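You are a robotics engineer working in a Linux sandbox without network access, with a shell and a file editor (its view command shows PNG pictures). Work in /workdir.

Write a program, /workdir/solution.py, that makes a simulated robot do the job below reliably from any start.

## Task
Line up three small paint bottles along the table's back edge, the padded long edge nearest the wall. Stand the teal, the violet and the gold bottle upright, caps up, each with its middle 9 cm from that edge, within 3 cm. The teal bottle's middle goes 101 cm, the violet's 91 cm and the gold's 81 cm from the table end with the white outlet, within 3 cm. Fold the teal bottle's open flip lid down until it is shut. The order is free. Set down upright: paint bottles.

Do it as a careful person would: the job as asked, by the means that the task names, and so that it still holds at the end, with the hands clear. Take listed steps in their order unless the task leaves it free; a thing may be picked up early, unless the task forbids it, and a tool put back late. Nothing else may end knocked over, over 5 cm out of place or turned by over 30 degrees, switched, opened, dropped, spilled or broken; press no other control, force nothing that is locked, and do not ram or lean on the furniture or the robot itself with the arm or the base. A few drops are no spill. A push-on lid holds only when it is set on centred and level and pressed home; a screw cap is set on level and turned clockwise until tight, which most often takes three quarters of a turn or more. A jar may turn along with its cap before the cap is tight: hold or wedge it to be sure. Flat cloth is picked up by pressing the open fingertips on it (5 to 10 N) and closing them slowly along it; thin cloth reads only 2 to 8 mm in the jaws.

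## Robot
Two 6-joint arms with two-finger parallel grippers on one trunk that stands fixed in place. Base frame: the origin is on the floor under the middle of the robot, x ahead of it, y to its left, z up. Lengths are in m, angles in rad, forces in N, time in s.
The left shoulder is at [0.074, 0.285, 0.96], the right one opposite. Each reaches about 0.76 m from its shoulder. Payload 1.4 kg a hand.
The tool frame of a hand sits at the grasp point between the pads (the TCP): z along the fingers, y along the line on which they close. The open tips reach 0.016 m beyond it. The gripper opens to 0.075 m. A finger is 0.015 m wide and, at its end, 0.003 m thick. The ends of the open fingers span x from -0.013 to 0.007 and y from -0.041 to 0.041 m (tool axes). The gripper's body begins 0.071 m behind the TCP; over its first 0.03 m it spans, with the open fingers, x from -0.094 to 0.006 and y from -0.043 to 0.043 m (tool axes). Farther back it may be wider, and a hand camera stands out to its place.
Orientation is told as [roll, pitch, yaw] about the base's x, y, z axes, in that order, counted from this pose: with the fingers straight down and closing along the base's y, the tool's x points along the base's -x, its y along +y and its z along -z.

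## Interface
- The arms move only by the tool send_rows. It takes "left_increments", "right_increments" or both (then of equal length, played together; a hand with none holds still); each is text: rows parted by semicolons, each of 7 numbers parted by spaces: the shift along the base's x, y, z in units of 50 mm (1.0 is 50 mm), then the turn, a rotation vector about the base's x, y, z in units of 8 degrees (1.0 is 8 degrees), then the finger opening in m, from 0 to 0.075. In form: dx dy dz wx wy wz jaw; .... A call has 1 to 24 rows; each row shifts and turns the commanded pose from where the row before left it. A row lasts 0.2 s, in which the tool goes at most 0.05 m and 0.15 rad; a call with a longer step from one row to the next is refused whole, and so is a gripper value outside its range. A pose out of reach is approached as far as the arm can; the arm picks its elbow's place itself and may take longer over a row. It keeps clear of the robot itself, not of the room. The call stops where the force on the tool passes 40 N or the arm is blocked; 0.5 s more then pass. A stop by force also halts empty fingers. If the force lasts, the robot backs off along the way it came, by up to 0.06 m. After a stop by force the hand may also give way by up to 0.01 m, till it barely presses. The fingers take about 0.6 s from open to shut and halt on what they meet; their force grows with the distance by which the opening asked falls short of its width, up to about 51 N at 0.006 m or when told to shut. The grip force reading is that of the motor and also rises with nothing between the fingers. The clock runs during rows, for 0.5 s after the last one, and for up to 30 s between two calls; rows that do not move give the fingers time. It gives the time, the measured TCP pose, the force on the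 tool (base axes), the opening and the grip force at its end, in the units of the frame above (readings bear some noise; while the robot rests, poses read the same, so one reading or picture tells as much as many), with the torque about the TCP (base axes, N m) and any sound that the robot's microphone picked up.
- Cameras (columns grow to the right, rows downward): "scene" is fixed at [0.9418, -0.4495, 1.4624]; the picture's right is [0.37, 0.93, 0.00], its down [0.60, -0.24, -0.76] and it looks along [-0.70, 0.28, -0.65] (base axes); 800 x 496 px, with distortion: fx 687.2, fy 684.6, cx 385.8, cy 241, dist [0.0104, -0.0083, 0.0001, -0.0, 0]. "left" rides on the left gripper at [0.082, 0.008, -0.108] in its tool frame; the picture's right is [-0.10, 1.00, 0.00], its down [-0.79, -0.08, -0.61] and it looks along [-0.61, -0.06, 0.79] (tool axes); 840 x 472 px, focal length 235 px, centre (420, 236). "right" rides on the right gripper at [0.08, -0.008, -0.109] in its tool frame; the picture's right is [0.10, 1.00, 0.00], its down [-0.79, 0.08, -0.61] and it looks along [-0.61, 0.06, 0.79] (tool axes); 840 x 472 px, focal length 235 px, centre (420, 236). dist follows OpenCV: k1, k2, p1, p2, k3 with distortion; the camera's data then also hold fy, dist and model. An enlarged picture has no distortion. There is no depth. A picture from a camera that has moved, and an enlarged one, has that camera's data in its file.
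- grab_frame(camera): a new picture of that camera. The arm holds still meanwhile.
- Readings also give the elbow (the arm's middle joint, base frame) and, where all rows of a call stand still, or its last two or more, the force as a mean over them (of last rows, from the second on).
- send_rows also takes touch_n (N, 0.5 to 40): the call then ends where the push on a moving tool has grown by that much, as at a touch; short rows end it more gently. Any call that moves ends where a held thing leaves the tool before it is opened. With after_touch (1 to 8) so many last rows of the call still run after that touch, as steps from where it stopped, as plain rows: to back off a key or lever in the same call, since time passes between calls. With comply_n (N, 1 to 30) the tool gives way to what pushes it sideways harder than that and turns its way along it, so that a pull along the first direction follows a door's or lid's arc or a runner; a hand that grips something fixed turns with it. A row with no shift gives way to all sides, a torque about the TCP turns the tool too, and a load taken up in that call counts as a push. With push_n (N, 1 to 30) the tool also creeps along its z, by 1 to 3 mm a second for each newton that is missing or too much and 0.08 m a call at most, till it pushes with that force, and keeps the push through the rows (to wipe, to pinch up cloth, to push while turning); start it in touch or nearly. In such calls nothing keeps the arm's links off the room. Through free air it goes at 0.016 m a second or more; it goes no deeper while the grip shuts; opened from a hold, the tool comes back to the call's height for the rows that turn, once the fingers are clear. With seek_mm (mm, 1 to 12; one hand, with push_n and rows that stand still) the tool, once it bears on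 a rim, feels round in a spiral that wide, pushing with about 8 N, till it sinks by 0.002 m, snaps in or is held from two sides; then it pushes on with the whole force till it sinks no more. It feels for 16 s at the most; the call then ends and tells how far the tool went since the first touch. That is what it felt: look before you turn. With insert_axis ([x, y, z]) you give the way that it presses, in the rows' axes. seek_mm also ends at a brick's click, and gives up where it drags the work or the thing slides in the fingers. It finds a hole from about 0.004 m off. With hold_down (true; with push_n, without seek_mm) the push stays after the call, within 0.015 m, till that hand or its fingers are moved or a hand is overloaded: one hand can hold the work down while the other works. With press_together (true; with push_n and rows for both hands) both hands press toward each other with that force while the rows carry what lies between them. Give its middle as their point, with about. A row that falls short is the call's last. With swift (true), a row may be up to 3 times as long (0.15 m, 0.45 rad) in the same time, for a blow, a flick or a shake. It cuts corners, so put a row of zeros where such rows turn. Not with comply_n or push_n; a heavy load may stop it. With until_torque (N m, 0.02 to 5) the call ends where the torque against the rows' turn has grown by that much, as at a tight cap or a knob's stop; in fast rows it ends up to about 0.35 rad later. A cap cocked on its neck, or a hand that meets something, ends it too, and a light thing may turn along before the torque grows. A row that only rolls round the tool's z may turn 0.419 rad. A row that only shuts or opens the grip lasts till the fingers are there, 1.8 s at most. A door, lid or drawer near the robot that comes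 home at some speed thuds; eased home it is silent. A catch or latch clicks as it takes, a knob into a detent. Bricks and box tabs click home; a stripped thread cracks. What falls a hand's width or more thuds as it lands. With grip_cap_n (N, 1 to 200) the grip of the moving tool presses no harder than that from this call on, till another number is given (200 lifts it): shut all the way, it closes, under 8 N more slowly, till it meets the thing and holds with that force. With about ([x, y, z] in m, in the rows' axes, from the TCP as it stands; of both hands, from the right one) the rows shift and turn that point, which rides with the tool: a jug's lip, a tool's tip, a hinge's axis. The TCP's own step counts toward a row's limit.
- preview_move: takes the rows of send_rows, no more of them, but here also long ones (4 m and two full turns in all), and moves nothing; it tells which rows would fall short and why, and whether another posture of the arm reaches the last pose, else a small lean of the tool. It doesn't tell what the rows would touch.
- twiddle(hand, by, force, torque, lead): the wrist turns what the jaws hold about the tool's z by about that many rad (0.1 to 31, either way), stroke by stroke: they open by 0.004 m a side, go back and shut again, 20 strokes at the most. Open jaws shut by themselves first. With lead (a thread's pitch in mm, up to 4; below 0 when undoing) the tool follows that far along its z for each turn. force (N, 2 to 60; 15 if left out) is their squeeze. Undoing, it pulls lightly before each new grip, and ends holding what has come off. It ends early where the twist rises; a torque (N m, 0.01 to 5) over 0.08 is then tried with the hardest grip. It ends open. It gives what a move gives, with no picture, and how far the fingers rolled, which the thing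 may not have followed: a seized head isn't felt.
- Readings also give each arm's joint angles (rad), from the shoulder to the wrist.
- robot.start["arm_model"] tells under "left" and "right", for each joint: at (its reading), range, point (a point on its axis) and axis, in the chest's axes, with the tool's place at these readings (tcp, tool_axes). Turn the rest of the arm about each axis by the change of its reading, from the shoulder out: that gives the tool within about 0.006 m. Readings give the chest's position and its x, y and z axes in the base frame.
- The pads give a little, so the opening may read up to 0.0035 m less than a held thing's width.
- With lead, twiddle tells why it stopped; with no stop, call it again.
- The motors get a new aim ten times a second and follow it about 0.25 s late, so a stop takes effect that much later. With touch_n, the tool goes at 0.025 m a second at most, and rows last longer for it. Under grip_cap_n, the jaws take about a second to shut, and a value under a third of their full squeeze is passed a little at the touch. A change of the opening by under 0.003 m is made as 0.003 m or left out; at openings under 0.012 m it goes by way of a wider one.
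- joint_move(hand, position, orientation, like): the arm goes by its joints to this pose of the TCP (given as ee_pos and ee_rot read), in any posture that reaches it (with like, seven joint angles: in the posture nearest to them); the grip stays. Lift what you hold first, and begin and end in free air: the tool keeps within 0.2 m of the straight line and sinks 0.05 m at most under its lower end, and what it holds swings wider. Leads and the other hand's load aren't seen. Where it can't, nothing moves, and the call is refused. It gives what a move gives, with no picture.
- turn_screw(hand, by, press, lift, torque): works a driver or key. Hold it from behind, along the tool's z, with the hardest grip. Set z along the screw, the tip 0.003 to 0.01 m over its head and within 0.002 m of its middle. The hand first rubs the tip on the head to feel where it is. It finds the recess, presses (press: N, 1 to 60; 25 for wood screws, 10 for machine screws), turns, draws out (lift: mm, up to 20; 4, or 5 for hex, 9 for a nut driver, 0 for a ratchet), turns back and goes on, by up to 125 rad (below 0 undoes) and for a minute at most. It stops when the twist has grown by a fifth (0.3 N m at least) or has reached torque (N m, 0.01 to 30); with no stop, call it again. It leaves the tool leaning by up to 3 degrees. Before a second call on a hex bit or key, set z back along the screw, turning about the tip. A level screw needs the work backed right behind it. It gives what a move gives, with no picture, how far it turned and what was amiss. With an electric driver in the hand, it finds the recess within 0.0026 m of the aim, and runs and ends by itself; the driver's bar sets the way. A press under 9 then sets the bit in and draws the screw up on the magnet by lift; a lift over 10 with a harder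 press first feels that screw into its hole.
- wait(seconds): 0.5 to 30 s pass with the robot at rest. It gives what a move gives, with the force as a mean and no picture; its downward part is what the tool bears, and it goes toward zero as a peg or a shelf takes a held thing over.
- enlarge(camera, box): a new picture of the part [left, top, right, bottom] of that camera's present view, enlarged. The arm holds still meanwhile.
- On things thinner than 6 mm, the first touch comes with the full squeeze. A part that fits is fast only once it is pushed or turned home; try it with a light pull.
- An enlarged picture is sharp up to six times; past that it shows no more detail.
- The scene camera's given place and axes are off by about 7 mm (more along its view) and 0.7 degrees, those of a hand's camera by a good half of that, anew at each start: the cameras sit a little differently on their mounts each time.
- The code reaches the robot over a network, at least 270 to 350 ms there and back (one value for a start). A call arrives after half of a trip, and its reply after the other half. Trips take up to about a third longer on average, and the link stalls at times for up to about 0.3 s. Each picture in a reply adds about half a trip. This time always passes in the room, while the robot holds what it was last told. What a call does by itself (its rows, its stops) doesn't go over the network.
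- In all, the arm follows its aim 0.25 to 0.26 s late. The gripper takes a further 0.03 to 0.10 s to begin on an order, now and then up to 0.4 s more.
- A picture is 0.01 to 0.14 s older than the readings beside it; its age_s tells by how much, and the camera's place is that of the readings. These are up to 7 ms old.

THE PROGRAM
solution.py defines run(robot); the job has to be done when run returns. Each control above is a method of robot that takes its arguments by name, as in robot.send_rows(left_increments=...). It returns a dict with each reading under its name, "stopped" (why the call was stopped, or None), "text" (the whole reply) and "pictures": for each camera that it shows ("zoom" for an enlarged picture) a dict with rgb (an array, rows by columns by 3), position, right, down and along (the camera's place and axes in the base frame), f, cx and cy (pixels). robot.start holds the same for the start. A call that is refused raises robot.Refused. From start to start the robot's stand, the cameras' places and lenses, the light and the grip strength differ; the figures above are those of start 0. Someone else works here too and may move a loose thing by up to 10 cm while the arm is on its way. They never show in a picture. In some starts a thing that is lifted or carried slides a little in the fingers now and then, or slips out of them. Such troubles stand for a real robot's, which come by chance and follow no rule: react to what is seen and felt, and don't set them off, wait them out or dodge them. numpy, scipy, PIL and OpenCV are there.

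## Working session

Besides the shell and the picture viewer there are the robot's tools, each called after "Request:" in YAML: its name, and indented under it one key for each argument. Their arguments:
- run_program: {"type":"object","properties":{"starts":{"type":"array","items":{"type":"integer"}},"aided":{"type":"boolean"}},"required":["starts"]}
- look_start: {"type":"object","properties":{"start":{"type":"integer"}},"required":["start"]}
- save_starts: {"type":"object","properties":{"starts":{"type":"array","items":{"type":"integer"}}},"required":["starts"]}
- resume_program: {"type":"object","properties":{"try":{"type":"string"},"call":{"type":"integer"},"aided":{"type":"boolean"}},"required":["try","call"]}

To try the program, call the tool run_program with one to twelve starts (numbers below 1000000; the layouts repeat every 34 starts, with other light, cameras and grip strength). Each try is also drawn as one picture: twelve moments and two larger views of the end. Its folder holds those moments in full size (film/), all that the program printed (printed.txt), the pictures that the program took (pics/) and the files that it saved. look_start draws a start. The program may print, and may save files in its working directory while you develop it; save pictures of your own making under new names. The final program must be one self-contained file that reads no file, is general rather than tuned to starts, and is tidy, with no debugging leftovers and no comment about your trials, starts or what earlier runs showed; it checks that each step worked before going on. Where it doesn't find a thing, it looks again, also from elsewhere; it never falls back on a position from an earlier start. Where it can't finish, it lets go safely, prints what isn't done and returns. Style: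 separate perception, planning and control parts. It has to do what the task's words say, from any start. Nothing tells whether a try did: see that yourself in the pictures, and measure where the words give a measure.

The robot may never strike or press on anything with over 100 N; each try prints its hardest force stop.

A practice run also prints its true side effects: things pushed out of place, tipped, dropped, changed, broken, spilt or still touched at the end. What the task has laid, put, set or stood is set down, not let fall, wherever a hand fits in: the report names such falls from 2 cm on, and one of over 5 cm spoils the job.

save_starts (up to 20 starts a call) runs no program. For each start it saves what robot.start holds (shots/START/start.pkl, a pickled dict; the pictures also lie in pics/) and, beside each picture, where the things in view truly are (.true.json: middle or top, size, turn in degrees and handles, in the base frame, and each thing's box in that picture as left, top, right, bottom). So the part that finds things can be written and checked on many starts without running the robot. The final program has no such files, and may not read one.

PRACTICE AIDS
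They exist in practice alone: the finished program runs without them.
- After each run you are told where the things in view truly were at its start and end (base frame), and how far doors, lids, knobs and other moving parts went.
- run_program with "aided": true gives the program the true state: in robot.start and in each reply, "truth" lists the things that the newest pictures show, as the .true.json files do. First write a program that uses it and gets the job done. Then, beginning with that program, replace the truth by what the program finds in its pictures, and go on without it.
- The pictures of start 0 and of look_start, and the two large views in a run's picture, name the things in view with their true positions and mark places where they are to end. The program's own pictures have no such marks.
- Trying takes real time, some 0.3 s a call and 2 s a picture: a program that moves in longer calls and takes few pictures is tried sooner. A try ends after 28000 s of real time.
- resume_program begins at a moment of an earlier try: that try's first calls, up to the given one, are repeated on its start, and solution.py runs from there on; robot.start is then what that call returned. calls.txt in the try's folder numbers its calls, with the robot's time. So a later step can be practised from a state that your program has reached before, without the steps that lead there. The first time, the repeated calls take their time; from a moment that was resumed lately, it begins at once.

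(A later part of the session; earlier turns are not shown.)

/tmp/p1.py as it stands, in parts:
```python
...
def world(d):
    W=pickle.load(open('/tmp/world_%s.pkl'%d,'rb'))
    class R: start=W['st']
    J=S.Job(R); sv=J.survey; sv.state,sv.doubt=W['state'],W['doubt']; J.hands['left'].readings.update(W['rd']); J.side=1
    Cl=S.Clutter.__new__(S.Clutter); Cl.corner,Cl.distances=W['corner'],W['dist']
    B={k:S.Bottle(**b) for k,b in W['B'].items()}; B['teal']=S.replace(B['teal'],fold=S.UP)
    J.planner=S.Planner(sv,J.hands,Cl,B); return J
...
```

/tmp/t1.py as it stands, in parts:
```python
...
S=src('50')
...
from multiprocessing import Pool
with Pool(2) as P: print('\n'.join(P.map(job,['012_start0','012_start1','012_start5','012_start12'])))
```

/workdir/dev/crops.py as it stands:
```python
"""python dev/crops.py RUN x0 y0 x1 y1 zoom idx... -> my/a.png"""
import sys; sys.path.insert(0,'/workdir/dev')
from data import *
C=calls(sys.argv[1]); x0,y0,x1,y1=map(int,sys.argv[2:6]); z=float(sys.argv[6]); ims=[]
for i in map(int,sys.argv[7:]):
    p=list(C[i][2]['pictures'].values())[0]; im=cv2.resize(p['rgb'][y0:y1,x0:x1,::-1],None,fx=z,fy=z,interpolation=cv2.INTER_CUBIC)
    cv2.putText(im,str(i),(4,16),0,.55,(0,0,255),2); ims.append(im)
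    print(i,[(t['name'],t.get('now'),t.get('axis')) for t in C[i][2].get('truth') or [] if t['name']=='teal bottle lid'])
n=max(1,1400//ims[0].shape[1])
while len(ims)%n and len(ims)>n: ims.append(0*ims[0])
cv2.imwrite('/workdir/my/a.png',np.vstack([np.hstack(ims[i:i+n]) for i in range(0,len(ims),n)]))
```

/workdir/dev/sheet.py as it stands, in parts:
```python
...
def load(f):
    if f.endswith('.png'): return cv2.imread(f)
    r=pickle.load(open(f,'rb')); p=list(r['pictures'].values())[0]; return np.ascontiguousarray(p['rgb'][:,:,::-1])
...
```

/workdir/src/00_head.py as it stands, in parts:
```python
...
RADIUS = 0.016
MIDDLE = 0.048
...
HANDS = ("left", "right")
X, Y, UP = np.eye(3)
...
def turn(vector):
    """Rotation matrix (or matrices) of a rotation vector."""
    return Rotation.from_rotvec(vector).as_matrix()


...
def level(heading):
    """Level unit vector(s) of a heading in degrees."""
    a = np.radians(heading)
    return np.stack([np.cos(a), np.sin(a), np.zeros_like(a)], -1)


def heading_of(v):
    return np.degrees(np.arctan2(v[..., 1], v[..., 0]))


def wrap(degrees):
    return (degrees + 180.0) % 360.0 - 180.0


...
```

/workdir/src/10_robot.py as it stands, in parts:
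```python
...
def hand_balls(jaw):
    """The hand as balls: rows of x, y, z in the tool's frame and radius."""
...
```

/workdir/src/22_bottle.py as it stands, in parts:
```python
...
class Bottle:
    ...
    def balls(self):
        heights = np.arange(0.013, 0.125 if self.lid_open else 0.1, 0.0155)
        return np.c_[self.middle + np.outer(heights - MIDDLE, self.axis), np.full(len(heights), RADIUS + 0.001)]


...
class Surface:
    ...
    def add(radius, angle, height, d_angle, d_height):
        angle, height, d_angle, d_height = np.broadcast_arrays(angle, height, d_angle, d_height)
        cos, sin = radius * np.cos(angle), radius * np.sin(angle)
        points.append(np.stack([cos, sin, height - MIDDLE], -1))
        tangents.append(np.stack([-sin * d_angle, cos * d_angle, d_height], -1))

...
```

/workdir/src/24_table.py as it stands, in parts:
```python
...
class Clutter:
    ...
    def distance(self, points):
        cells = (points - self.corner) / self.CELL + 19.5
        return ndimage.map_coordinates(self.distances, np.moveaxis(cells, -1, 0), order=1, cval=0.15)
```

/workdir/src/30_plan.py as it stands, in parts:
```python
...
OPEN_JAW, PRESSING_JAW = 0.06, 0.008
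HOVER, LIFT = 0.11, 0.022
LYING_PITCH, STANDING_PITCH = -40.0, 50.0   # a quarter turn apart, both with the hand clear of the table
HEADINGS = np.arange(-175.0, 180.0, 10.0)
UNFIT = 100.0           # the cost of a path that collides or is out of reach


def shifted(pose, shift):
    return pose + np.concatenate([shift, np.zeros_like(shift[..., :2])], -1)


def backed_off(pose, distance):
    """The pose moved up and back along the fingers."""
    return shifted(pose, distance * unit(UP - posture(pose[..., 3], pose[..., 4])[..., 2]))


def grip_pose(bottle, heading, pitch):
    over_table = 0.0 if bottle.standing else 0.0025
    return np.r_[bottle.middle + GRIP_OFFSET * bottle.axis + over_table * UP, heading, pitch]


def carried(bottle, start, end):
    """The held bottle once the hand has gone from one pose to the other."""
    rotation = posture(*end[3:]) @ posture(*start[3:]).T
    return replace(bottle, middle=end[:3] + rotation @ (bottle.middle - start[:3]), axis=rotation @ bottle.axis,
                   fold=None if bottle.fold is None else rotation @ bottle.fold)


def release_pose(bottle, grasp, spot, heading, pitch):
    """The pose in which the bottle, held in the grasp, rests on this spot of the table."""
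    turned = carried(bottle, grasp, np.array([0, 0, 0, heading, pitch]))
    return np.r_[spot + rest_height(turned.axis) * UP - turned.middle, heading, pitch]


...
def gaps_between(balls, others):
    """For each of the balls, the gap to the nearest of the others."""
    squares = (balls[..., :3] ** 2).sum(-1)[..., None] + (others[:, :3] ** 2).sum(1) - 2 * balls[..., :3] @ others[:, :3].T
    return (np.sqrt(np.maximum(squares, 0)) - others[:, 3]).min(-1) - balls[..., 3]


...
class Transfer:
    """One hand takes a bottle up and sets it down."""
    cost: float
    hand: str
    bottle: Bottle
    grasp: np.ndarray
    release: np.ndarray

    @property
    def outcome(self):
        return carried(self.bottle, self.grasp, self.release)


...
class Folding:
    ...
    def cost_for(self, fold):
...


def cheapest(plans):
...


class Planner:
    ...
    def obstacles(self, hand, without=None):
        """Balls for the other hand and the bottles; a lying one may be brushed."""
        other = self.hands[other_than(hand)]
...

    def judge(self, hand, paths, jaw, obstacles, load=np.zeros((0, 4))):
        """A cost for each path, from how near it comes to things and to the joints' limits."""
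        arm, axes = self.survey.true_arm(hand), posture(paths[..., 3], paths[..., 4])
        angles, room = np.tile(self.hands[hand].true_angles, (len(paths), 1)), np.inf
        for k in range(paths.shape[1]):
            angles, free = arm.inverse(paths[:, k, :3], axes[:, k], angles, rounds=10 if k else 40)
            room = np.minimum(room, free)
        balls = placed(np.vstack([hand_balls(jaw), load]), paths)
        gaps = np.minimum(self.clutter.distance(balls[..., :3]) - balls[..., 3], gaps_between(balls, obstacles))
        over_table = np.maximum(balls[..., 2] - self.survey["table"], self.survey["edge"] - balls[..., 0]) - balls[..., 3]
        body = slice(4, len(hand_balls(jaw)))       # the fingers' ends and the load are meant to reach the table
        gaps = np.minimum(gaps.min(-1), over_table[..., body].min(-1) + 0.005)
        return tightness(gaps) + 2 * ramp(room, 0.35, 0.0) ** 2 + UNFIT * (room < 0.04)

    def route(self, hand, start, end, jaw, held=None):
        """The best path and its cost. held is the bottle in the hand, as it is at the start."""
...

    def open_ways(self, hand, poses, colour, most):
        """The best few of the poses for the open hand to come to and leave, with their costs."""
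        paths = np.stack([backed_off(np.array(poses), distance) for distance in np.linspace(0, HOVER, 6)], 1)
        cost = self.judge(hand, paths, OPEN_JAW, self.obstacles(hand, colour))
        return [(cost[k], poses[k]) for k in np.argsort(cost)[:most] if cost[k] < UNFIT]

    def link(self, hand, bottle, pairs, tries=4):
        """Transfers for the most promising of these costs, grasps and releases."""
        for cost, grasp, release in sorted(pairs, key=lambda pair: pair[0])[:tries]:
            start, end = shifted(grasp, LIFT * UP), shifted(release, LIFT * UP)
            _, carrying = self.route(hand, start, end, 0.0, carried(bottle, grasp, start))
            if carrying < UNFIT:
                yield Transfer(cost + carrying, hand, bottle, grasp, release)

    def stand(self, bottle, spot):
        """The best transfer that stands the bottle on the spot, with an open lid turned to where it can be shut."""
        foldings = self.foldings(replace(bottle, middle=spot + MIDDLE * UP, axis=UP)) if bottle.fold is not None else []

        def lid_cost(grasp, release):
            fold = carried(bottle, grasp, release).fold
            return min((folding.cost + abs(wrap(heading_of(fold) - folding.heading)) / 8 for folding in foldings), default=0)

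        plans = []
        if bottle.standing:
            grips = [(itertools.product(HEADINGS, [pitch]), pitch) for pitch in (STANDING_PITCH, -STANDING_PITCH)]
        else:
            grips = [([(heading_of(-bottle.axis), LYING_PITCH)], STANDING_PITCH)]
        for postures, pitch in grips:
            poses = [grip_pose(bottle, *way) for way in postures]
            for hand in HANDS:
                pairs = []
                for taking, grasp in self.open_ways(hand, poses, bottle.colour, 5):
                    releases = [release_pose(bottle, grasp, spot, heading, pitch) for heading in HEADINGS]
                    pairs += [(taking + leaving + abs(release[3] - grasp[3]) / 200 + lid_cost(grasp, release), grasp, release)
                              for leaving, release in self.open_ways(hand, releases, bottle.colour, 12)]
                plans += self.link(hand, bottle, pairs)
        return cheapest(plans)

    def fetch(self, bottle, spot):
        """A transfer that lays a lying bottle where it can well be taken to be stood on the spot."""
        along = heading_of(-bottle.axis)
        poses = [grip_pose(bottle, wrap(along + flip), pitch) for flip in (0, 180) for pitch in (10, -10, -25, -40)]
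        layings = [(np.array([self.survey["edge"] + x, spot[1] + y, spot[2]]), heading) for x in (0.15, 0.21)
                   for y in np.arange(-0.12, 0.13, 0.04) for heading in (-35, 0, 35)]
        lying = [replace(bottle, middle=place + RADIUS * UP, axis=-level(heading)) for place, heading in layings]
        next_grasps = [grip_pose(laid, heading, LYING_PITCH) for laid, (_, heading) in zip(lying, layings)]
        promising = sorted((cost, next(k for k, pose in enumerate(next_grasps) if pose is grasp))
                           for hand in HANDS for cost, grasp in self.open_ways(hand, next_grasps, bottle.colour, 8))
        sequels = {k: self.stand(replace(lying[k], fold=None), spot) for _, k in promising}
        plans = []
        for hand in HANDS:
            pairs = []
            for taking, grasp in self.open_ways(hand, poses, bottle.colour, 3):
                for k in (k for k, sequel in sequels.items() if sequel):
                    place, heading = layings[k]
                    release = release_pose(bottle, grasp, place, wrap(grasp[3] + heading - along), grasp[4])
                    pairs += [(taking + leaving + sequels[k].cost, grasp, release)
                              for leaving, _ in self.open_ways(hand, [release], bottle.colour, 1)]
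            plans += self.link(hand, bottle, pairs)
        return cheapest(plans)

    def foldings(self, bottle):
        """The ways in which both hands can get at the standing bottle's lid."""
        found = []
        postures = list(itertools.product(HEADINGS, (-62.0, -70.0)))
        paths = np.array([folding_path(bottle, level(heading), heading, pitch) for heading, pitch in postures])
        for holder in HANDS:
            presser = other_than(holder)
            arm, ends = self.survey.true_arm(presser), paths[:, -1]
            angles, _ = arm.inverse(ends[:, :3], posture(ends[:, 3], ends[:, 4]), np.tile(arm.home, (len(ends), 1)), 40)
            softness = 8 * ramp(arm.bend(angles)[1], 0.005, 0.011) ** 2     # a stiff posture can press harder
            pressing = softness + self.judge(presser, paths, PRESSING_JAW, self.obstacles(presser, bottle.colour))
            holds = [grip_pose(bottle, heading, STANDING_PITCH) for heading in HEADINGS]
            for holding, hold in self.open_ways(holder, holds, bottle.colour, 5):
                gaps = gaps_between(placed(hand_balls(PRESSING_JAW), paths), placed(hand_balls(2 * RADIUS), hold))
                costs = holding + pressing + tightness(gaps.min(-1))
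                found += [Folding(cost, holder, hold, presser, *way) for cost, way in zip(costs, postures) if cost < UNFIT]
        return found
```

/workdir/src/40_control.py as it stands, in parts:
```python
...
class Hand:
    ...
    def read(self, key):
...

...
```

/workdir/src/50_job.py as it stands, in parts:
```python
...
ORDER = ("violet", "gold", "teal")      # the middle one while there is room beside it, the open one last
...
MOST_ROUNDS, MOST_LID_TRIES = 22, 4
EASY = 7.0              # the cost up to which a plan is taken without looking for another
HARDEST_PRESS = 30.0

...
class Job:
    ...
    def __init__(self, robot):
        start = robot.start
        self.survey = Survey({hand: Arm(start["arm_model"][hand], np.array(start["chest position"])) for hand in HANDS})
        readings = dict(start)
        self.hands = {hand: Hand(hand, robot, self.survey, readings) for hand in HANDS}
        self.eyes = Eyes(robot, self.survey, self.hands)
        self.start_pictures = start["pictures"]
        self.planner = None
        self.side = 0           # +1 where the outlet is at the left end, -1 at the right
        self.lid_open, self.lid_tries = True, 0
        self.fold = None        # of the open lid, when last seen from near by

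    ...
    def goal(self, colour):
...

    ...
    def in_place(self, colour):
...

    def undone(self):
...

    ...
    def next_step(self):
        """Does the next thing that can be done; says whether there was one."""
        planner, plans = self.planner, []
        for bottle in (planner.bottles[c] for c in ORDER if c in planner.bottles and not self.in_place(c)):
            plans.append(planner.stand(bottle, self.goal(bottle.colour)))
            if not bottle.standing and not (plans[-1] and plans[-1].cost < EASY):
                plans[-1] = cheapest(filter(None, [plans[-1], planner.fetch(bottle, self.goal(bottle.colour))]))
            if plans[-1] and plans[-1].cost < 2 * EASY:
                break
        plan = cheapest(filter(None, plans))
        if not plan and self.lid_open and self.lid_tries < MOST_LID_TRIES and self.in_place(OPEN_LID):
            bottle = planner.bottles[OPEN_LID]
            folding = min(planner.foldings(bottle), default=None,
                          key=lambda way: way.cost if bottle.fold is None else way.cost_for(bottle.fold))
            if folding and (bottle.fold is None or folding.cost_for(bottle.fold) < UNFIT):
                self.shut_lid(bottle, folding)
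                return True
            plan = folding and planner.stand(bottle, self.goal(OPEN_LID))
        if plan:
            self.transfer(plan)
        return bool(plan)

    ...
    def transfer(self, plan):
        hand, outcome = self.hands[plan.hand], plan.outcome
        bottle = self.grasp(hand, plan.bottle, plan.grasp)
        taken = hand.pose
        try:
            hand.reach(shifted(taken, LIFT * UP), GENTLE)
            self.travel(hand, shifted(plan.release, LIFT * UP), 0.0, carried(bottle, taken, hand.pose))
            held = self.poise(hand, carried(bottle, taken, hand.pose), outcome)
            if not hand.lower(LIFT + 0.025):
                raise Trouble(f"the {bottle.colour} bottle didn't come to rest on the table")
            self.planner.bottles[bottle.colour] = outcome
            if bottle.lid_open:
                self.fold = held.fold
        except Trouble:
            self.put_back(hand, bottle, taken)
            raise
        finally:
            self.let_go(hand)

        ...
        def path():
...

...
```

View /workdir/my/a.png

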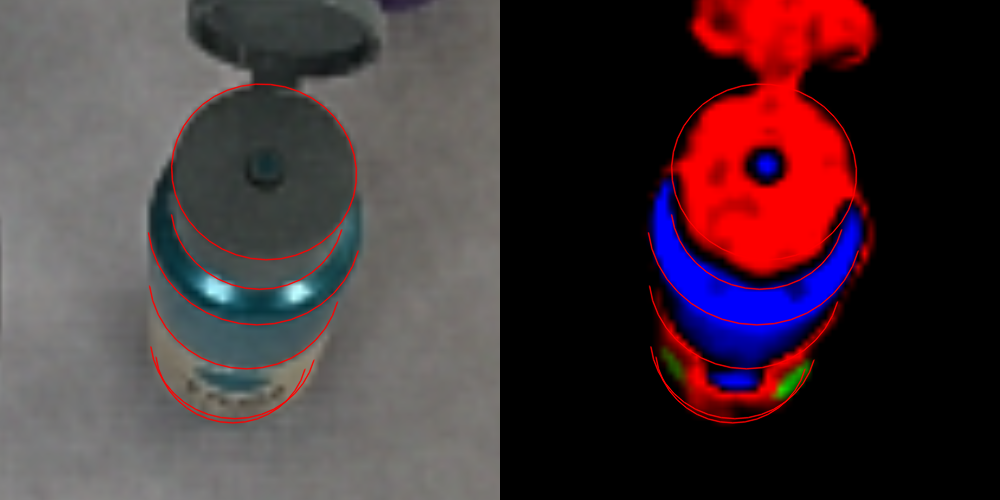

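```bash
cd /workdir; sed -i 's/^    p=list(C\[i\]/    while not C[i][2]["pictures"]: i+=1\n    p=list(C[i]/' dev/crops.py; python dev/crops.py 019_start8 310 140 530 380 1.5 82 85 102 104 107 238 242 263
```

```text
82 [('teal bottle lid', 87.5, [0.04, -1.0, -0.01])]
85 [('teal bottle lid', 87.5, [-0.57, -0.82, -0.02])]
103 [('teal bottle lid', 35.5, [-0.57, -0.82, -0.03])]
107 [('teal bottle lid', 35.5, [-0.57, -0.82, -0.04])]
107 [('teal bottle lid', 35.5, [-0.57, -0.82, -0.04])]
238 [('teal bottle lid', 35.5, [-0.56, -0.83, -0.03])]
242 [('teal bottle lid', 35.5, [-1.0, 0.04, 0.0])]
263 [('teal bottle lid', 35.5, [-1.0, 0.08, -0.01])]
```

View /workdir/my/a.png

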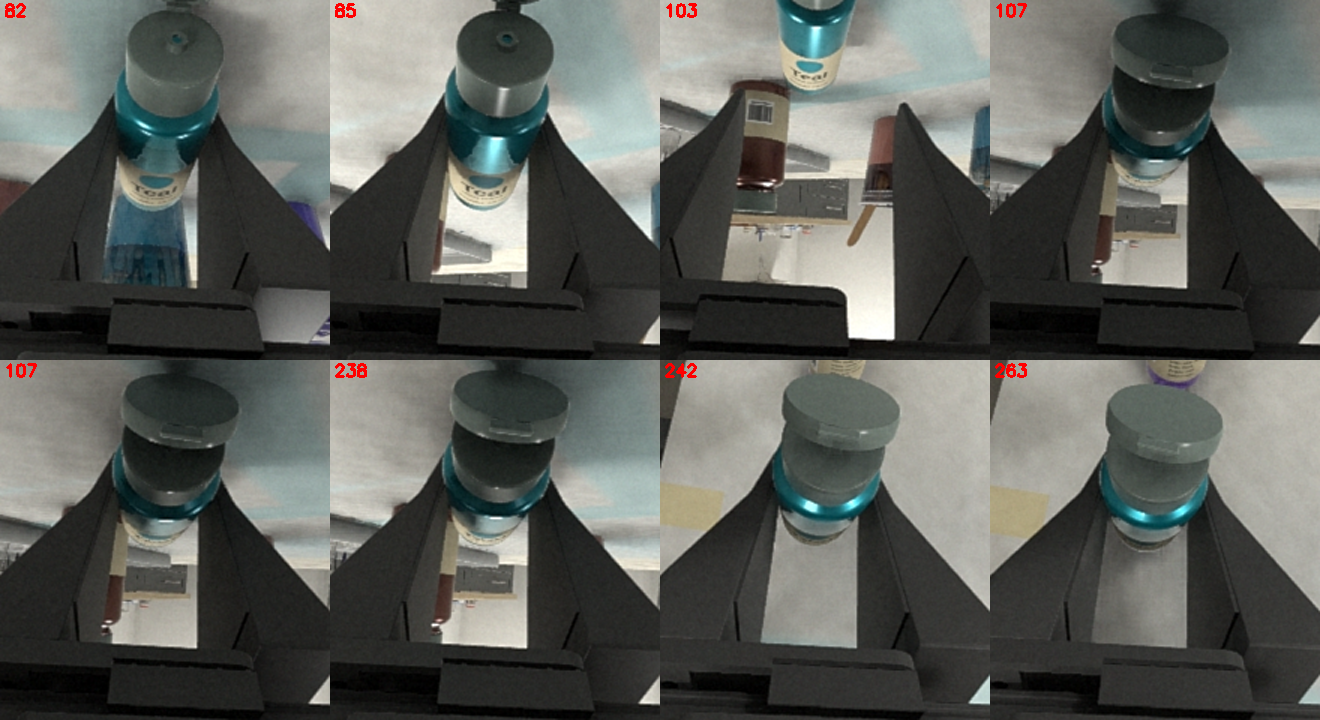

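```bash
cd /workdir; python - <<'E'
def sub(f,a,b):
    s=open(f).read(); assert s.count(a)==1,(f,a,s.count(a)); open(f,'w').write(s.replace(a,b))
P='src/30_plan.py'
sub(P,'''    release: np.ndarray

''','''    release: np.ndarray
    later: float = 0.0      # the cost of shutting the lid where this leaves it

''')
sub(P,'''        """Transfers for the most promising of these costs, grasps and releases."""
        for cost, grasp, release in sorted(pairs, key=lambda pair: pair[0])[:tries]:
            start, end = shifted(grasp, LIFT * UP), shifted(release, LIFT * UP)
            _, carrying = self.route(hand, start, end, 0.0, carried(bottle, grasp, start))
            if carrying < UNFIT:
                yield Transfer(cost + carrying, hand, bottle, grasp, release)
''','''        """The most promising of these transfers, with the cost of the way between grasp and release."""
        for plan in sorted(drafts, key=lambda plan: plan.cost + plan.later)[:tries]:
            start, end = shifted(plan.grasp, LIFT * UP), shifted(plan.release, LIFT * UP)
            _, carrying = self.route(plan.hand, start, end, 0.0, carried(plan.bottle, plan.grasp, start))
            if carrying < UNFIT:
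                yield replace(plan, cost=plan.cost + carrying)

    def has_room(self, bottle):
        """Whether the bottle would be clear of everything else."""
        others = [other.balls for colour, other in self.bottles.items() if colour != bottle.colour]
        clear = self.clutter.distance(bottle.balls[:, :3]).min() > RADIUS
        return clear and all(gaps_between(bottle.balls, balls).min() > 0.006 for balls in others)
''')
sub(P,"def link(self, hand, bottle, pairs, tries=4):","def link(self, drafts, tries=4):")
sub(P,'''        foldings = self.foldings(replace(bottle, middle=spot + MIDDLE * UP, axis=UP)) if bottle.fold is not None else []
''','''        stood = replace(bottle, middle=spot + MIDDLE * UP, axis=UP)
        if not self.has_room(stood):
            return None
        foldings = self.foldings(stood) if bottle.fold is not None else []
''')
sub(P,'''                pairs = []
                for taking, grasp in self.open_ways(hand, poses, bottle.colour, 5):
                    releases = [release_pose(bottle, grasp, spot, heading, pitch) for heading in HEADINGS]
                    pairs += [(taking + leaving + abs(release[3] - grasp[3]) / 200 + lid_cost(grasp, release), grasp, release)
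                              for leaving, release in self.open_ways(hand, releases, bottle.colour, 12)]
                plans += self.link(hand, bottle, pairs)
        return cheapest(plans)
''','''                drafts = []
                for taking, grasp in self.open_ways(hand, poses, bottle.colour, 5):
                    releases = [release_pose(bottle, grasp, spot, heading, pitch) for heading in HEADINGS]
                    drafts += [Transfer(taking + leaving + abs(release[3] - grasp[3]) / 200, hand, bottle, grasp, release,
                                        lid_cost(grasp, release))
                               for leaving, release in self.open_ways(hand, releases, bottle.colour, 12)]
                plans += self.link(drafts)
        return min(plans, key=lambda plan: plan.cost + plan.later, default=None)
''')
s=open(P).read(); i=s.index('    def fetch('); j=s.index('    def foldings(')
s=s[:i]+'''    def fetch(self, bottle, spot):
        """A transfer that lays a lying bottle where it can well be taken to be stood on the spot; its cost covers both."""
        along = heading_of(-bottle.axis)
        poses = [grip_pose(bottle, wrap(along + flip), pitch) for flip in (0, 180) for pitch in (10, -10, -25, -40)]
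        layings = [replace(bottle, middle=np.array([self.survey["edge"] + x, spot[1] + y, spot[2] + RADIUS]),
                           axis=-level(heading), fold=None)
                   for x in (0.15, 0.21) for y in np.arange(-0.12, 0.13, 0.04) for heading in (-35, 0, 35)]
        layings = [laid for laid in layings if self.has_room(laid)]
        next_grasps = np.array([grip_pose(laid, heading_of(-laid.axis), LYING_PITCH) for laid in layings])
        ease = np.min([self.approach_costs(hand, next_grasps, bottle.colour) for hand in HANDS], axis=0)
        drafts = {hand: [] for hand in HANDS}
        for hand in HANDS:
            for taking, grasp in self.open_ways(hand, poses, bottle.colour, 3):
                releases = [release_pose(bottle, grasp, laid.middle - RADIUS * UP,
                                         wrap(grasp[3] + heading_of(-laid.axis) - along), grasp[4]) for laid in layings]
                costs = taking + self.approach_costs(hand, releases, bottle.colour)
                drafts[hand] += [Transfer(cost, hand, bottle, grasp, release, later)
                                 for cost, release, later in zip(costs, releases, ease) if cost + later < UNFIT]
        plans = [plan for hand in HANDS for plan in self.link(drafts[hand], 6)]
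        sequels = [(plan, self.stand(replace(plan.outcome, fold=None), spot))
                   for plan in sorted(plans, key=lambda plan: plan.cost + plan.later)[:5]]
        return cheapest(replace(plan, cost=plan.cost + sequel.cost + DETOUR) for plan, sequel in sequels if sequel)

'''+s[j:]
open(P,'w').write(s)
sub(P,'''    def open_ways(self, hand, poses, colour, most):
        """The best few of the poses for the open hand to come to and leave, with their costs."""
        paths = np.stack([backed_off(np.array(poses), distance) for distance in np.linspace(0, HOVER, 6)], 1)
        cost = self.judge(hand, paths, OPEN_JAW, self.obstacles(hand, colour))
''','''    def approach_costs(self, hand, poses, colour):
        """For each pose at that bottle, the cost for the open hand to come to it or to leave it."""
        paths = np.stack([backed_off(np.array(poses), distance) for distance in np.linspace(0, HOVER, 6)], 1)
        return self.judge(hand, paths, OPEN_JAW, self.obstacles(hand, colour))

    def open_ways(self, hand, poses, colour, most):
        """The best few of the poses for the open hand, with their costs."""
        cost = self.approach_costs(hand, poses, colour)
''')
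sub(P,"out of reach\n\n\ndef shifted","out of reach\nEASY = 7.0              # the cost up to which a plan is taken without looking for another\nDETOUR = 4.0            # the cost of laying a bottle down on its way\n\n\ndef shifted")
s=open(P).read(); i=s.index('    def foldings(')
s=s[:i]+'''    def next_transfer(self, spots, fetched):
        """The transfer to do next, given the spots of the bottles that are yet to be stood, in order; or None."""
        plans = []
        for colour, spot in spots.items():
            bottle = self.bottles[colour]
            plan = self.stand(bottle, spot)
            if not bottle.standing and not (plan and (plan.cost < EASY or colour in fetched)):
                plan = cheapest(filter(None, [plan, self.fetch(bottle, spot)]))
            if plan and plan.cost < 2 * EASY:
                return plan
            plans.append(plan)
        return cheapest(filter(None, plans))

'''+s[i:]
open(P,'w').write(s)
J='src/50_job.py'
sub(J,"EASY = 7.0              # the cost up to which a plan is taken without looking for another\n","")
s=open(J).read(); i=s.index('        planner, plans = self.planner, []'); j=s.index('        if not plan and self.lid_open')
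s=s[:i]+'''        planner = self.planner
        plan = planner.next_transfer({c: self.goal(c) for c in ORDER if c in planner.bottles and not self.in_place(c)}, self.fetched)
'''+s[j:]
open(J,'w').write(s)
sub(J,"        self.fold = None        #","        self.fetched = set()    # the bottles that were laid down on their way\n        self.fold = None        #")
sub(J,'''            self.planner.bottles[bottle.colour] = outcome
''','''            self.planner.bottles[bottle.colour] = outcome
            if not outcome.standing:
                self.fetched.add(bottle.colour)
''')
E
cat > dev/plansim.py <<'E'
import sys; sys.path.insert(0,'/tmp')
from p1 import *
mode=sys.argv[1]
def trial(seed):
    rg=np.random.default_rng(seed); d=('012_start0','012_start5','012_start1')[seed%3]
    J=world(d); P=J.planner; c=S.ORDER[rg.integers(3)]; e=J.survey['edge']; t0=time.time()
    if mode=='slip' or rg.random()<.5:
        for k in S.ORDER[:S.ORDER.index(c)]: P.bottles[k]=S.replace(P.bottles[k],middle=J.goal(k)+S.MIDDLE*S.UP,axis=S.UP)
    b=P.bottles[c]
    for _ in range(200):
        if mode=='slip':
            t=rg.random(); m=b.middle*t+(1-t)*J.goal(c); m[2]=b.middle[2]; m=m+rg.uniform(0,.07)*S.level(rg.uniform(0,360)); ax=S.level(rg.uniform(0,360))
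        else: m=b.middle+rg.uniform(.04,.1)*S.level(rg.uniform(0,360)); ax=S.turn(np.radians(rg.uniform(-30,30))*S.UP)@b.axis
        n=S.replace(b,middle=m,axis=ax)
        if P.has_room(n) and n.balls[:,0].min()>e+.01: break
    P.bottles[c]=n; out=[]
    for _ in range(8):
        todo={k:J.goal(k) for k in S.ORDER if not J.in_place(k)}
        if not todo: break
        p=P.next_transfer(todo,J.fetched)
        if not p: out.append('STUCK '+','.join(todo)); break
        rc=P.route(p.hand,J.hands[p.hand].pose,S.backed_off(p.grasp,S.HOVER),S.OPEN_JAW)[1]
        o=p.outcome; P.bottles[o.colour]=o
        if not o.standing: J.fetched.add(o.colour)
        out.append('%s%s%s %.0f%s'%('' if o.standing else 'F-',o.colour[0],p.hand[0].upper(),p.cost,'' if rc<5 else ' WAY%.0f'%rc))
    t=P.bottles['teal']
    if t.standing: out.append('lid %.0f'%min([f.cost_for(t.fold) for f in P.foldings(t)],default=999))
    return '%d %s at %.2f %.2f hd %4.0f: %s [%.0fs]'%(seed,c,n.middle[0]-e,n.middle[1]-J.goal('violet')[1],S.heading_of(-n.axis),' | '.join(out),time.time()-t0)
from multiprocessing import Pool
with Pool(2) as Q:
    for l in Q.imap(trial,eval(sys.argv[2])): print(l,flush=True)
E
cp /tmp/p1.py /tmp/t1.py /tmp/world_*.pkl dev/; timeout 560 python dev/plansim.py move 'range(40)'
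```

```text
0 teal at 0.16 -0.22 hd   15: tR 1 | lid 3 [1s]
1 gold at 0.27 0.08 hd   -2: vL 1 | gL 5 | tR 1 | lid 4 [3s]
2 teal at 0.27 -0.09 hd  -25: F-tR 101 | tR 1 | lid 3 [5s]
3 teal at 0.16 -0.20 hd  -23: tR 1 | lid 3 [1s]
4 teal at 0.26 -0.22 hd  -16: vL 1 | gL 3 | tR 1 | lid 4 [2s]
5 teal at 0.18 -0.13 hd  -25: vL 2 | gL 3 | tR 1 | lid 3 [3s]
6 gold at 0.20 0.19 hd   31: gR 2 | tR 1 | lid 3 [2s]
7 teal at 0.15 -0.15 hd   -9: vL 1 | gL 3 | tR 1 | lid 4 [3s]
8 teal at 0.25 -0.22 hd   24: vL 1 | gL 3 | tR 3 | lid 3 [2s]
9 gold at 0.26 0.07 hd   14: F-gL 9 | gR 2 | tR 1 | lid 3 [6s]
10 teal at 0.22 -0.21 hd   24: tR 1 | lid 4 [1s]
11 violet at 0.26 -0.11 hd   14: vR 5 | gL 3 | tR 1 | lid 3 [2s]
12 gold at 0.22 0.10 hd  -22: vR 1 | gR 2 | tR 1 | lid 3 [3s]
13 teal at 0.16 -0.23 hd  -27: vL 1 | gL 3 | tR 1 | lid 4 [3s]
14 violet at 0.19 -0.09 hd   18: vL 1 | gL 3 | tR 1 | lid 3 [2s]
15 teal at 0.22 -0.21 hd   -8: vR 1 | gR 2 | tR 1 | lid 3 [3s]
16 gold at 0.22 0.18 hd   11: gL 3 | tR 1 | lid 4 [1s]
17 teal at 0.19 -0.11 hd  -15: tR 1 | lid 3 [1s]
18 teal at 0.19 -0.22 hd    6: vR 1 | gR 2 | tR 1 | lid 3 [2s]
19 gold at 0.26 0.06 hd    6: vL 1 | gL 7 | tR 1 | lid 4 [2s]
20 teal at 0.19 -0.17 hd   -3: tR 1 | lid 3 [1s]
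21 violet at 0.16 -0.01 hd  -19: vR 0 | gR 2 | tR 1 | lid 3 [2s]
22 teal at 0.21 -0.20 hd    1: tR 1 | lid 4 [1s]
23 violet at 0.28 -0.03 hd   13: gL 1 | tR 1 | vR 199 | lid 3 [19s]
24 gold at 0.17 0.14 hd    5: gR 2 | tR 1 | lid 3 [2s]
25 gold at 0.21 0.18 hd  -26: gL 3 | tR 1 | lid 4 [1s]
26 teal at 0.22 -0.21 hd   21: tR 1 | lid 3 [1s]
27 violet at 0.22 -0.01 hd   30: vR 1 | gR 2 | tR 1 | lid 3 [2s]
28 gold at 0.26 0.07 hd   -7: vL 1 | gL 3 | tR 1 | lid 4 [3s]
29 teal at 0.20 -0.14 hd   -5: vL 1 | gL 3 | tR 1 | lid 3 [3s]
30 violet at 0.21 -0.08 hd   21: vR 1 | gR 2 | tR 1 | lid 3 [3s]
31 gold at 0.17 0.16 hd   14: gL 3 | tR 1 | lid 4 [2s]
32 teal at 0.15 -0.14 hd   -9: vL 1 | gL 3 | tR 1 | lid 3 [3s]
33 teal at 0.24 -0.22 hd    4: vR 1 | gR 2 | tR 1 | lid 3 [3s]
34 violet at 0.22 -0.11 hd    5: vL 3 | gL 3 | tR 1 | lid 4 [3s]
35 violet at 0.21 -0.05 hd   28: vR 1 | gL 3 | tR 1 | lid 3 [3s]
36 gold at 0.17 0.20 hd   12: gR 2 | tR 1 | lid 3 [2s]
37 violet at 0.23 -0.10 hd   -5: vR 2 | gL 3 | tR 1 | lid 4 [3s]
38 violet at 0.27 -0.10 hd    4: gL 1 | tR 3 | STUCK violet | lid 2 [13s]
39 teal at 0.22 -0.12 hd    6: vL 4 | gR 2 | tR 1 | lid 3 [3s]
```

```bash
cd /workdir; cat > /tmp/c2.py <<'E'
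import sys; sys.path.insert(0,'/tmp')
from p1 import *
J=world('012_start1'); P=J.planner; e=J.survey['edge']; y0=J.goal('violet')[1]; z=J.survey['table']
for h in (0.02,0.06,0.10,0.14):
    print('h',h)
    for x in np.arange(0.26,0.42,0.016):
        ys=np.arange(-.3,.3,.008); d=P.clutter.distance(np.c_[np.full(len(ys),e+x),y0+ys,np.full(len(ys),z+h)])
        print('%.3f'%x,''.join('#' if v<0 else '.' for v in d))
E
python /tmp/c2.py; grep -o '"name": "[a-z ]*\(cup\|stick\)"[^}]*' shots/1/pics/000_scene.true.json | cut -c1-170 | head; python - <<'E'
import json
T=json.load(open('/workdir/shots/1/pics/000_scene.true.json')); T=T if isinstance(T,list) else T['things']
for t in T:
    if 'cup' in t['name'] or 'stir' in t['name']: print(t['name'],t['centre'],t.get('size'))
E
```

```text
h 0.02
0.260 ...........................................................................
0.276 ...........................................................................
0.292 .................................................................####......
0.308 ...............................................................########....
0.324 .................#####.###............######...######......###############.
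0.340 .#########.#######################.....####################################
0.356 ####################################...####################################
0.372 ######################################.####################################
0.388 ###########################################################################
0.404 ###########################################################################
h 0.06
0.260 ...........................................................................
0.276 ...........................................................................
0.292 .................................................................####......
0.308 ...............................................................########....
0.324 .................#####...#............######.....####......###############.
0.340 .########.....####################.....####################################
0.356 ####################################...####################################
0.372 ######################################.####################################
0.388 ###########################################################################
0.404 ###########################################################################
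h 0.1
0.260 ...........................................................................
0.276 ...........................................................................
0.292 .................................................................####......
0.308 ...............................................................########....
0.324 ......................................#####................###############.
0.340 ......##..........########...#####.....########....########################
0.356 ...###########....##################...####################################
0.372 ######################################.####################################
0.388 ###########################################################################
0.404 ###########################################################################
h 0.14
0.260 ...........................................................................
0.276 ...........................................................................
0.292 ...........................................................................
0.308 ...............................................................#...####....
0.324 ......................................####..................##############.
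0.340 .............................#####.....#######...........#..###############
0.356 ...........##..........#######...###...##########.....#####################
0.372 ###......##########....###############.####################################
0.388 ###########################################################################
0.404 ###########################################################################
"name": "clean stir stick", "centre": [0.393, 0.427, 0.839], "size": [0.018, 0.002, 0.15], "yaw": 21.0, "tilt": 13, "foot_top_z": [0.766, 0.913], "box": [700, 381, 709, 4
clean stir stick [0.393, 0.427, 0.839] [0.018, 0.002, 0.15]
```

```bash
cd /workdir; python - <<'E'
def sub(f,a,b):
    s=open(f).read(); assert s.count(a)==1,(f,a,s.count(a)); open(f,'w').write(s.replace(a,b))
P='src/30_plan.py'
sub(P,'''        over_table = np.maximum''','''        loaded = slice(len(hand_balls(jaw)), None)
        gaps[..., loaded] += np.maximum(0.008 - gaps[:, :1, loaded], 0)     # a load may start out close to things
        over_table = np.maximum''')
sub(P,"body = slice(4, len(hand_balls(jaw)))       #","body = slice(4, loaded.start)       #")
E
timeout 200 python dev/plansim.py move '[2,23,38,9,19]'; timeout 370 python dev/plansim.py slip 'range(40)'
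```

```text
2 teal at 0.27 -0.09 hd  -25: F-tR 100 | tR 1 | lid 3 [6s]
23 violet at 0.28 -0.03 hd   13: vL 4 | gL 3 | tR 1 | lid 3 [3s]
38 violet at 0.27 -0.10 hd    4: vR 4 | gL 3 | tR 1 | lid 3 [2s]
9 gold at 0.26 0.07 hd   14: F-gL 9 | gR 2 | tR 1 | lid 3 [6s]
19 gold at 0.26 0.06 hd    6: vL 1 | gL 7 | tR 1 | lid 4 [3s]
0 teal at 0.13 -0.12 hd  113: tR 5 | lid 3 [1s]
1 gold at 0.25 0.14 hd  -68: gL 6 | tR 1 | lid 4 [1s]
2 teal at 0.18 -0.09 hd   36: tR 1 | lid 3 [1s]
3 teal at 0.08 -0.14 hd -146: STUCK teal [0s]
4 teal at 0.22 -0.10 hd   39: tR 1 | lid 4 [1s]
5 teal at 0.20 -0.12 hd -161: STUCK teal [1s]
6 gold at 0.12 0.13 hd  175: F-gL 9 | gR 2 | tR 1 | lid 3 [4s]
7 teal at 0.23 -0.11 hd  -72: tL 1 | lid 107 [1s]
8 teal at 0.24 -0.19 hd  133: STUCK teal [0s]
9 gold at 0.14 0.07 hd   78: F-gR 9 | gR 2 | tR 1 | lid 3 [5s]
10 teal at 0.15 -0.07 hd    5: tR 5 | lid 4 [1s]
11 violet at 0.21 -0.02 hd -127: gL 1 | tR 1 | STUCK violet | lid 2 [2s]
12 gold at 0.24 0.16 hd  -54: F-gL 9 | gR 2 | tR 1 | lid 3 [5s]
13 teal at 0.21 -0.10 hd -152: STUCK teal [0s]
14 violet at 0.18 -0.06 hd   51: vR 1 | gL 3 | tR 1 | lid 3 [2s]
15 teal at 0.23 -0.14 hd   26: tR 1 | lid 3 [1s]
16 gold at 0.15 0.12 hd   44: gL 6 | tR 1 | lid 4 [1s]
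17 teal at 0.12 -0.14 hd   85: tR 2 | lid 3 [1s]
18 teal at 0.21 -0.13 hd  169: STUCK teal [0s]
19 gold at 0.25 0.15 hd  -68: gL 5 | tR 1 | lid 4 [1s]
20 teal at 0.15 -0.13 hd  -33: tR 1 | lid 3 [1s]
21 violet at 0.23 -0.01 hd   47: vR 1 | gR 2 | tR 1 | lid 3 [3s]
22 teal at 0.12 -0.12 hd  -15: tR 1 | lid 4 [1s]
23 violet at 0.20 -0.03 hd   55: vR 1 | gL 3 | tR 1 | lid 3 [2s]
24 gold at 0.11 0.12 hd   23: gR 2 | tR 1 | lid 3 [2s]
25 gold at 0.08 0.11 hd -179: F-gL 11 | gR 3 | tR 1 | lid 4 [4s]
26 teal at 0.12 -0.12 hd  113: tR 3 | lid 3 [1s]
27 violet at 0.13 -0.01 hd  155: F-vR 5 | vR 0 | gR 2 | tR 1 | lid 3 [9s]
28 gold at 0.20 0.10 hd   12: gL 3 | tR 1 | lid 4 [2s]
29 teal at 0.16 -0.10 hd -133: STUCK teal [1s]
30 violet at 0.15 -0.03 hd  102: vR 3 | gR 2 | tR 1 | lid 3 [3s]
31 gold at 0.05 0.11 hd   64: gR 3 | tR 1 | lid 4 [2s]
32 teal at 0.16 -0.11 hd   67: tR 2 | lid 3 [1s]
33 teal at 0.17 -0.07 hd   32: tR 1 | lid 3 [1s]
34 violet at 0.22 -0.07 hd   -6: vR 1 | gL 3 | tR 1 | lid 4 [3s]
35 violet at 0.22 -0.05 hd -145: gL 1 | tR 1 | STUCK violet | lid 2 [3s]
36 gold at 0.10 0.15 hd   66: gR 5 | tR 1 | lid 3 [2s]
37 violet at 0.19 -0.05 hd  -65: vL 1 | gL 3 | tR 1 | lid 4 [2s]
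38 violet at 0.10 -0.05 hd  156: F-vL 5 | vL 0 | gL 3 | tR 1 | lid 3 [7s]
39 teal at 0.16 -0.12 hd   29: tR 1 | lid 3 [1s]
```

```bash
cd /workdir; python - <<'E'
def sub(f,a,b):
    s=open(f).read(); assert s.count(a)==1,(f,a,s.count(a)); open(f,'w').write(s.replace(a,b))
P='src/30_plan.py'
sub(P,"for heading in (-35, 0, 35)]","for heading in range(-105, 106, 35)]")
s=open('dev/plansim.py').read(); i=s.index('    for _ in range(8):'); j=s.index("    return '%d %s at")
s=s[:i]+'''    if c=='teal' and mode=='slip':
        P.bottles[c]=S.replace(n,fold=S.turn(rg.uniform(0,6.28)*n.axis)@S.UP)
    true_fold=P.bottles['teal'].fold; P.bottles['teal']=S.replace(P.bottles['teal'],fold=S.UP)
    def transfer(p):
        nonlocal true_fold
        rc=P.route(p.hand,J.hands[p.hand].pose,S.backed_off(p.grasp,S.HOVER),S.OPEN_JAW)[1]
        o=p.outcome
        if o.colour=='teal':
            true_fold=S.carried(S.replace(p.bottle,fold=true_fold),p.grasp,p.release).fold; o=S.replace(o,fold=true_fold if o.standing else S.UP)
        P.bottles[o.colour]=o
        if not o.standing: J.fetched.add(o.colour)
        out.append('%s%s%s %.0f%s'%('R-' if p.bottle.standing else '' if o.standing else 'F-',o.colour[0],p.hand[0].upper(),p.cost,'' if rc<5 else ' WAY%.0f'%rc))
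    def shut(b,f): J.lid_open=False; out.append('lid %.0f@%d'%(f.cost_for(b.fold),f.heading))
    J.transfer,J.shut_lid=transfer,shut
    for _ in range(9):
        if not J.undone(): break
        if not J.next_step(): out.append('STUCK'); break
'''+s[j:]
open('dev/plansim.py','w').write(s)
E
timeout 570 python dev/plansim.py slip 'range(70)' | grep -E "STUCK|F-|R-|WAY|[0-9]{2} \||lid [0-9]{2}|lid [7-9]"
```

```text
2 teal at 0.18 -0.09 hd   36: tR 1 | R-tR 1 | lid 3@-115 [4s]
3 teal at 0.08 -0.14 hd -146: F-tR 6 | tR 2 | R-tR 0 | lid 4@-5 [8s]
4 teal at 0.22 -0.10 hd   39: tR 1 | R-tR 0 | lid 3@-5 [4s]
5 teal at 0.20 -0.12 hd -161: F-tR 5 | tL 2 | lid 4@-5 [5s]
6 gold at 0.12 0.13 hd  175: F-gL 5 | gR 1 | tR 1 | lid 3@-115 [6s]
7 teal at 0.23 -0.11 hd  -72: tL 1 | R-tR 0 | lid 3@-115 [4s]
8 teal at 0.24 -0.19 hd  133: F-tR 5 | tL 2 | lid 4@-5 [5s]
9 gold at 0.14 0.07 hd   78: F-gL 6 | gR 1 | tR 1 | lid 3@-115 [5s]
11 violet at 0.21 -0.02 hd -127: F-vR 5 | vL 1 | gL 3 | tR 1 | lid 3@-115 [6s]
12 gold at 0.24 0.16 hd  -54: F-gL 9 | gR 2 | tR 1 | lid 3@-115 [6s]
13 teal at 0.21 -0.10 hd -152: F-tR 5 | tL 2 | R-tR 0 | lid 2@-115 [7s]
18 teal at 0.21 -0.13 hd  169: F-tR 10 | tL 4 | lid 6@5 [4s]
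20 teal at 0.15 -0.13 hd  -33: tR 1 | lid 8@-65 [1s]
25 gold at 0.08 0.11 hd -179: F-gL 6 | gR 1 | tR 1 | lid 4@-115 [4s]
26 teal at 0.12 -0.12 hd  113: tR 3 | R-tR 1 | lid 4@5 [4s]
27 violet at 0.13 -0.01 hd  155: F-vL 4 | vR 0 | gR 2 | tR 1 | lid 3@-115 [6s]
29 teal at 0.16 -0.10 hd -133: F-tR 5 | tL 2 | lid 5@-115 [4s]
35 violet at 0.22 -0.05 hd -145: F-vR 5 | vL 1 | gL 3 | tR 1 | lid 3@-115 [6s]
38 violet at 0.10 -0.05 hd  156: F-vR 5 | vL 1 | gL 3 | tR 1 | lid 3@-115 [7s]
39 teal at 0.16 -0.12 hd   29: tR 1 | R-tR 0 | lid 3@-115 [4s]
41 gold at 0.21 0.13 hd  126: F-gL 8 | gL 4 | tR 1 | lid 3@-115 [5s]
42 violet at 0.14 -0.08 hd -146: F-vR 5 | vL 1 | gR 2 | tR 1 | lid 3@-115 [7s]
44 teal at 0.16 -0.12 hd -122: F-tR 5 | tL 2 | R-tR 1 | lid 3@-115 [8s]
45 teal at 0.19 -0.18 hd    4: tR 1 | R-tR 0 | lid 3@-115 [4s]
46 gold at 0.09 0.09 hd  156: F-gL 7 | gR 2 | tR 1 | lid 4@-115 [5s]
47 violet at 0.23 -0.03 hd  168: F-vR 5 | vL 1 | gL 3 | tR 1 | lid 3@-115 [7s]
50 teal at 0.25 -0.16 hd  -95: F-tR 7 | tR 1 | R-tR 1 | lid 4@-115 [9s]
53 teal at 0.22 -0.16 hd -142: F-tR 5 | tL 2 | R-tR 0 | lid 4@5 [8s]
54 violet at 0.17 -0.03 hd -149: F-vR 5 | vL 1 | gR 2 | tR 1 | lid 3@-115 [7s]
55 teal at 0.22 -0.14 hd   -3: tR 1 | R-tR 0 | lid 2@-115 [5s]
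58 gold at 0.23 0.15 hd  124: F-gL 8 | gR 1 | tR 1 | lid 4@-115 [4s]
59 teal at 0.20 -0.15 hd -113: F-tR 5 | tL 2 | lid 3@-115 [4s]
63 gold at 0.23 0.14 hd -108: F-gR 6 | gL 2 | tR 1 | lid 3@-115 [5s]
64 gold at 0.17 0.13 hd  129: F-gL 5 | gR 1 | tR 1 | lid 4@-115 [3s]
65 violet at 0.17 -0.01 hd  159: F-vR 5 | vL 1 | gL 3 | tR 1 | lid 3@-115 [5s]
67 teal at 0.10 -0.07 hd   35: tR 2 | lid 97@95 [1s]
68 gold at 0.19 0.10 hd  171: F-gL 8 | gL 4 | tR 1 | lid 3@-115 [4s]
```

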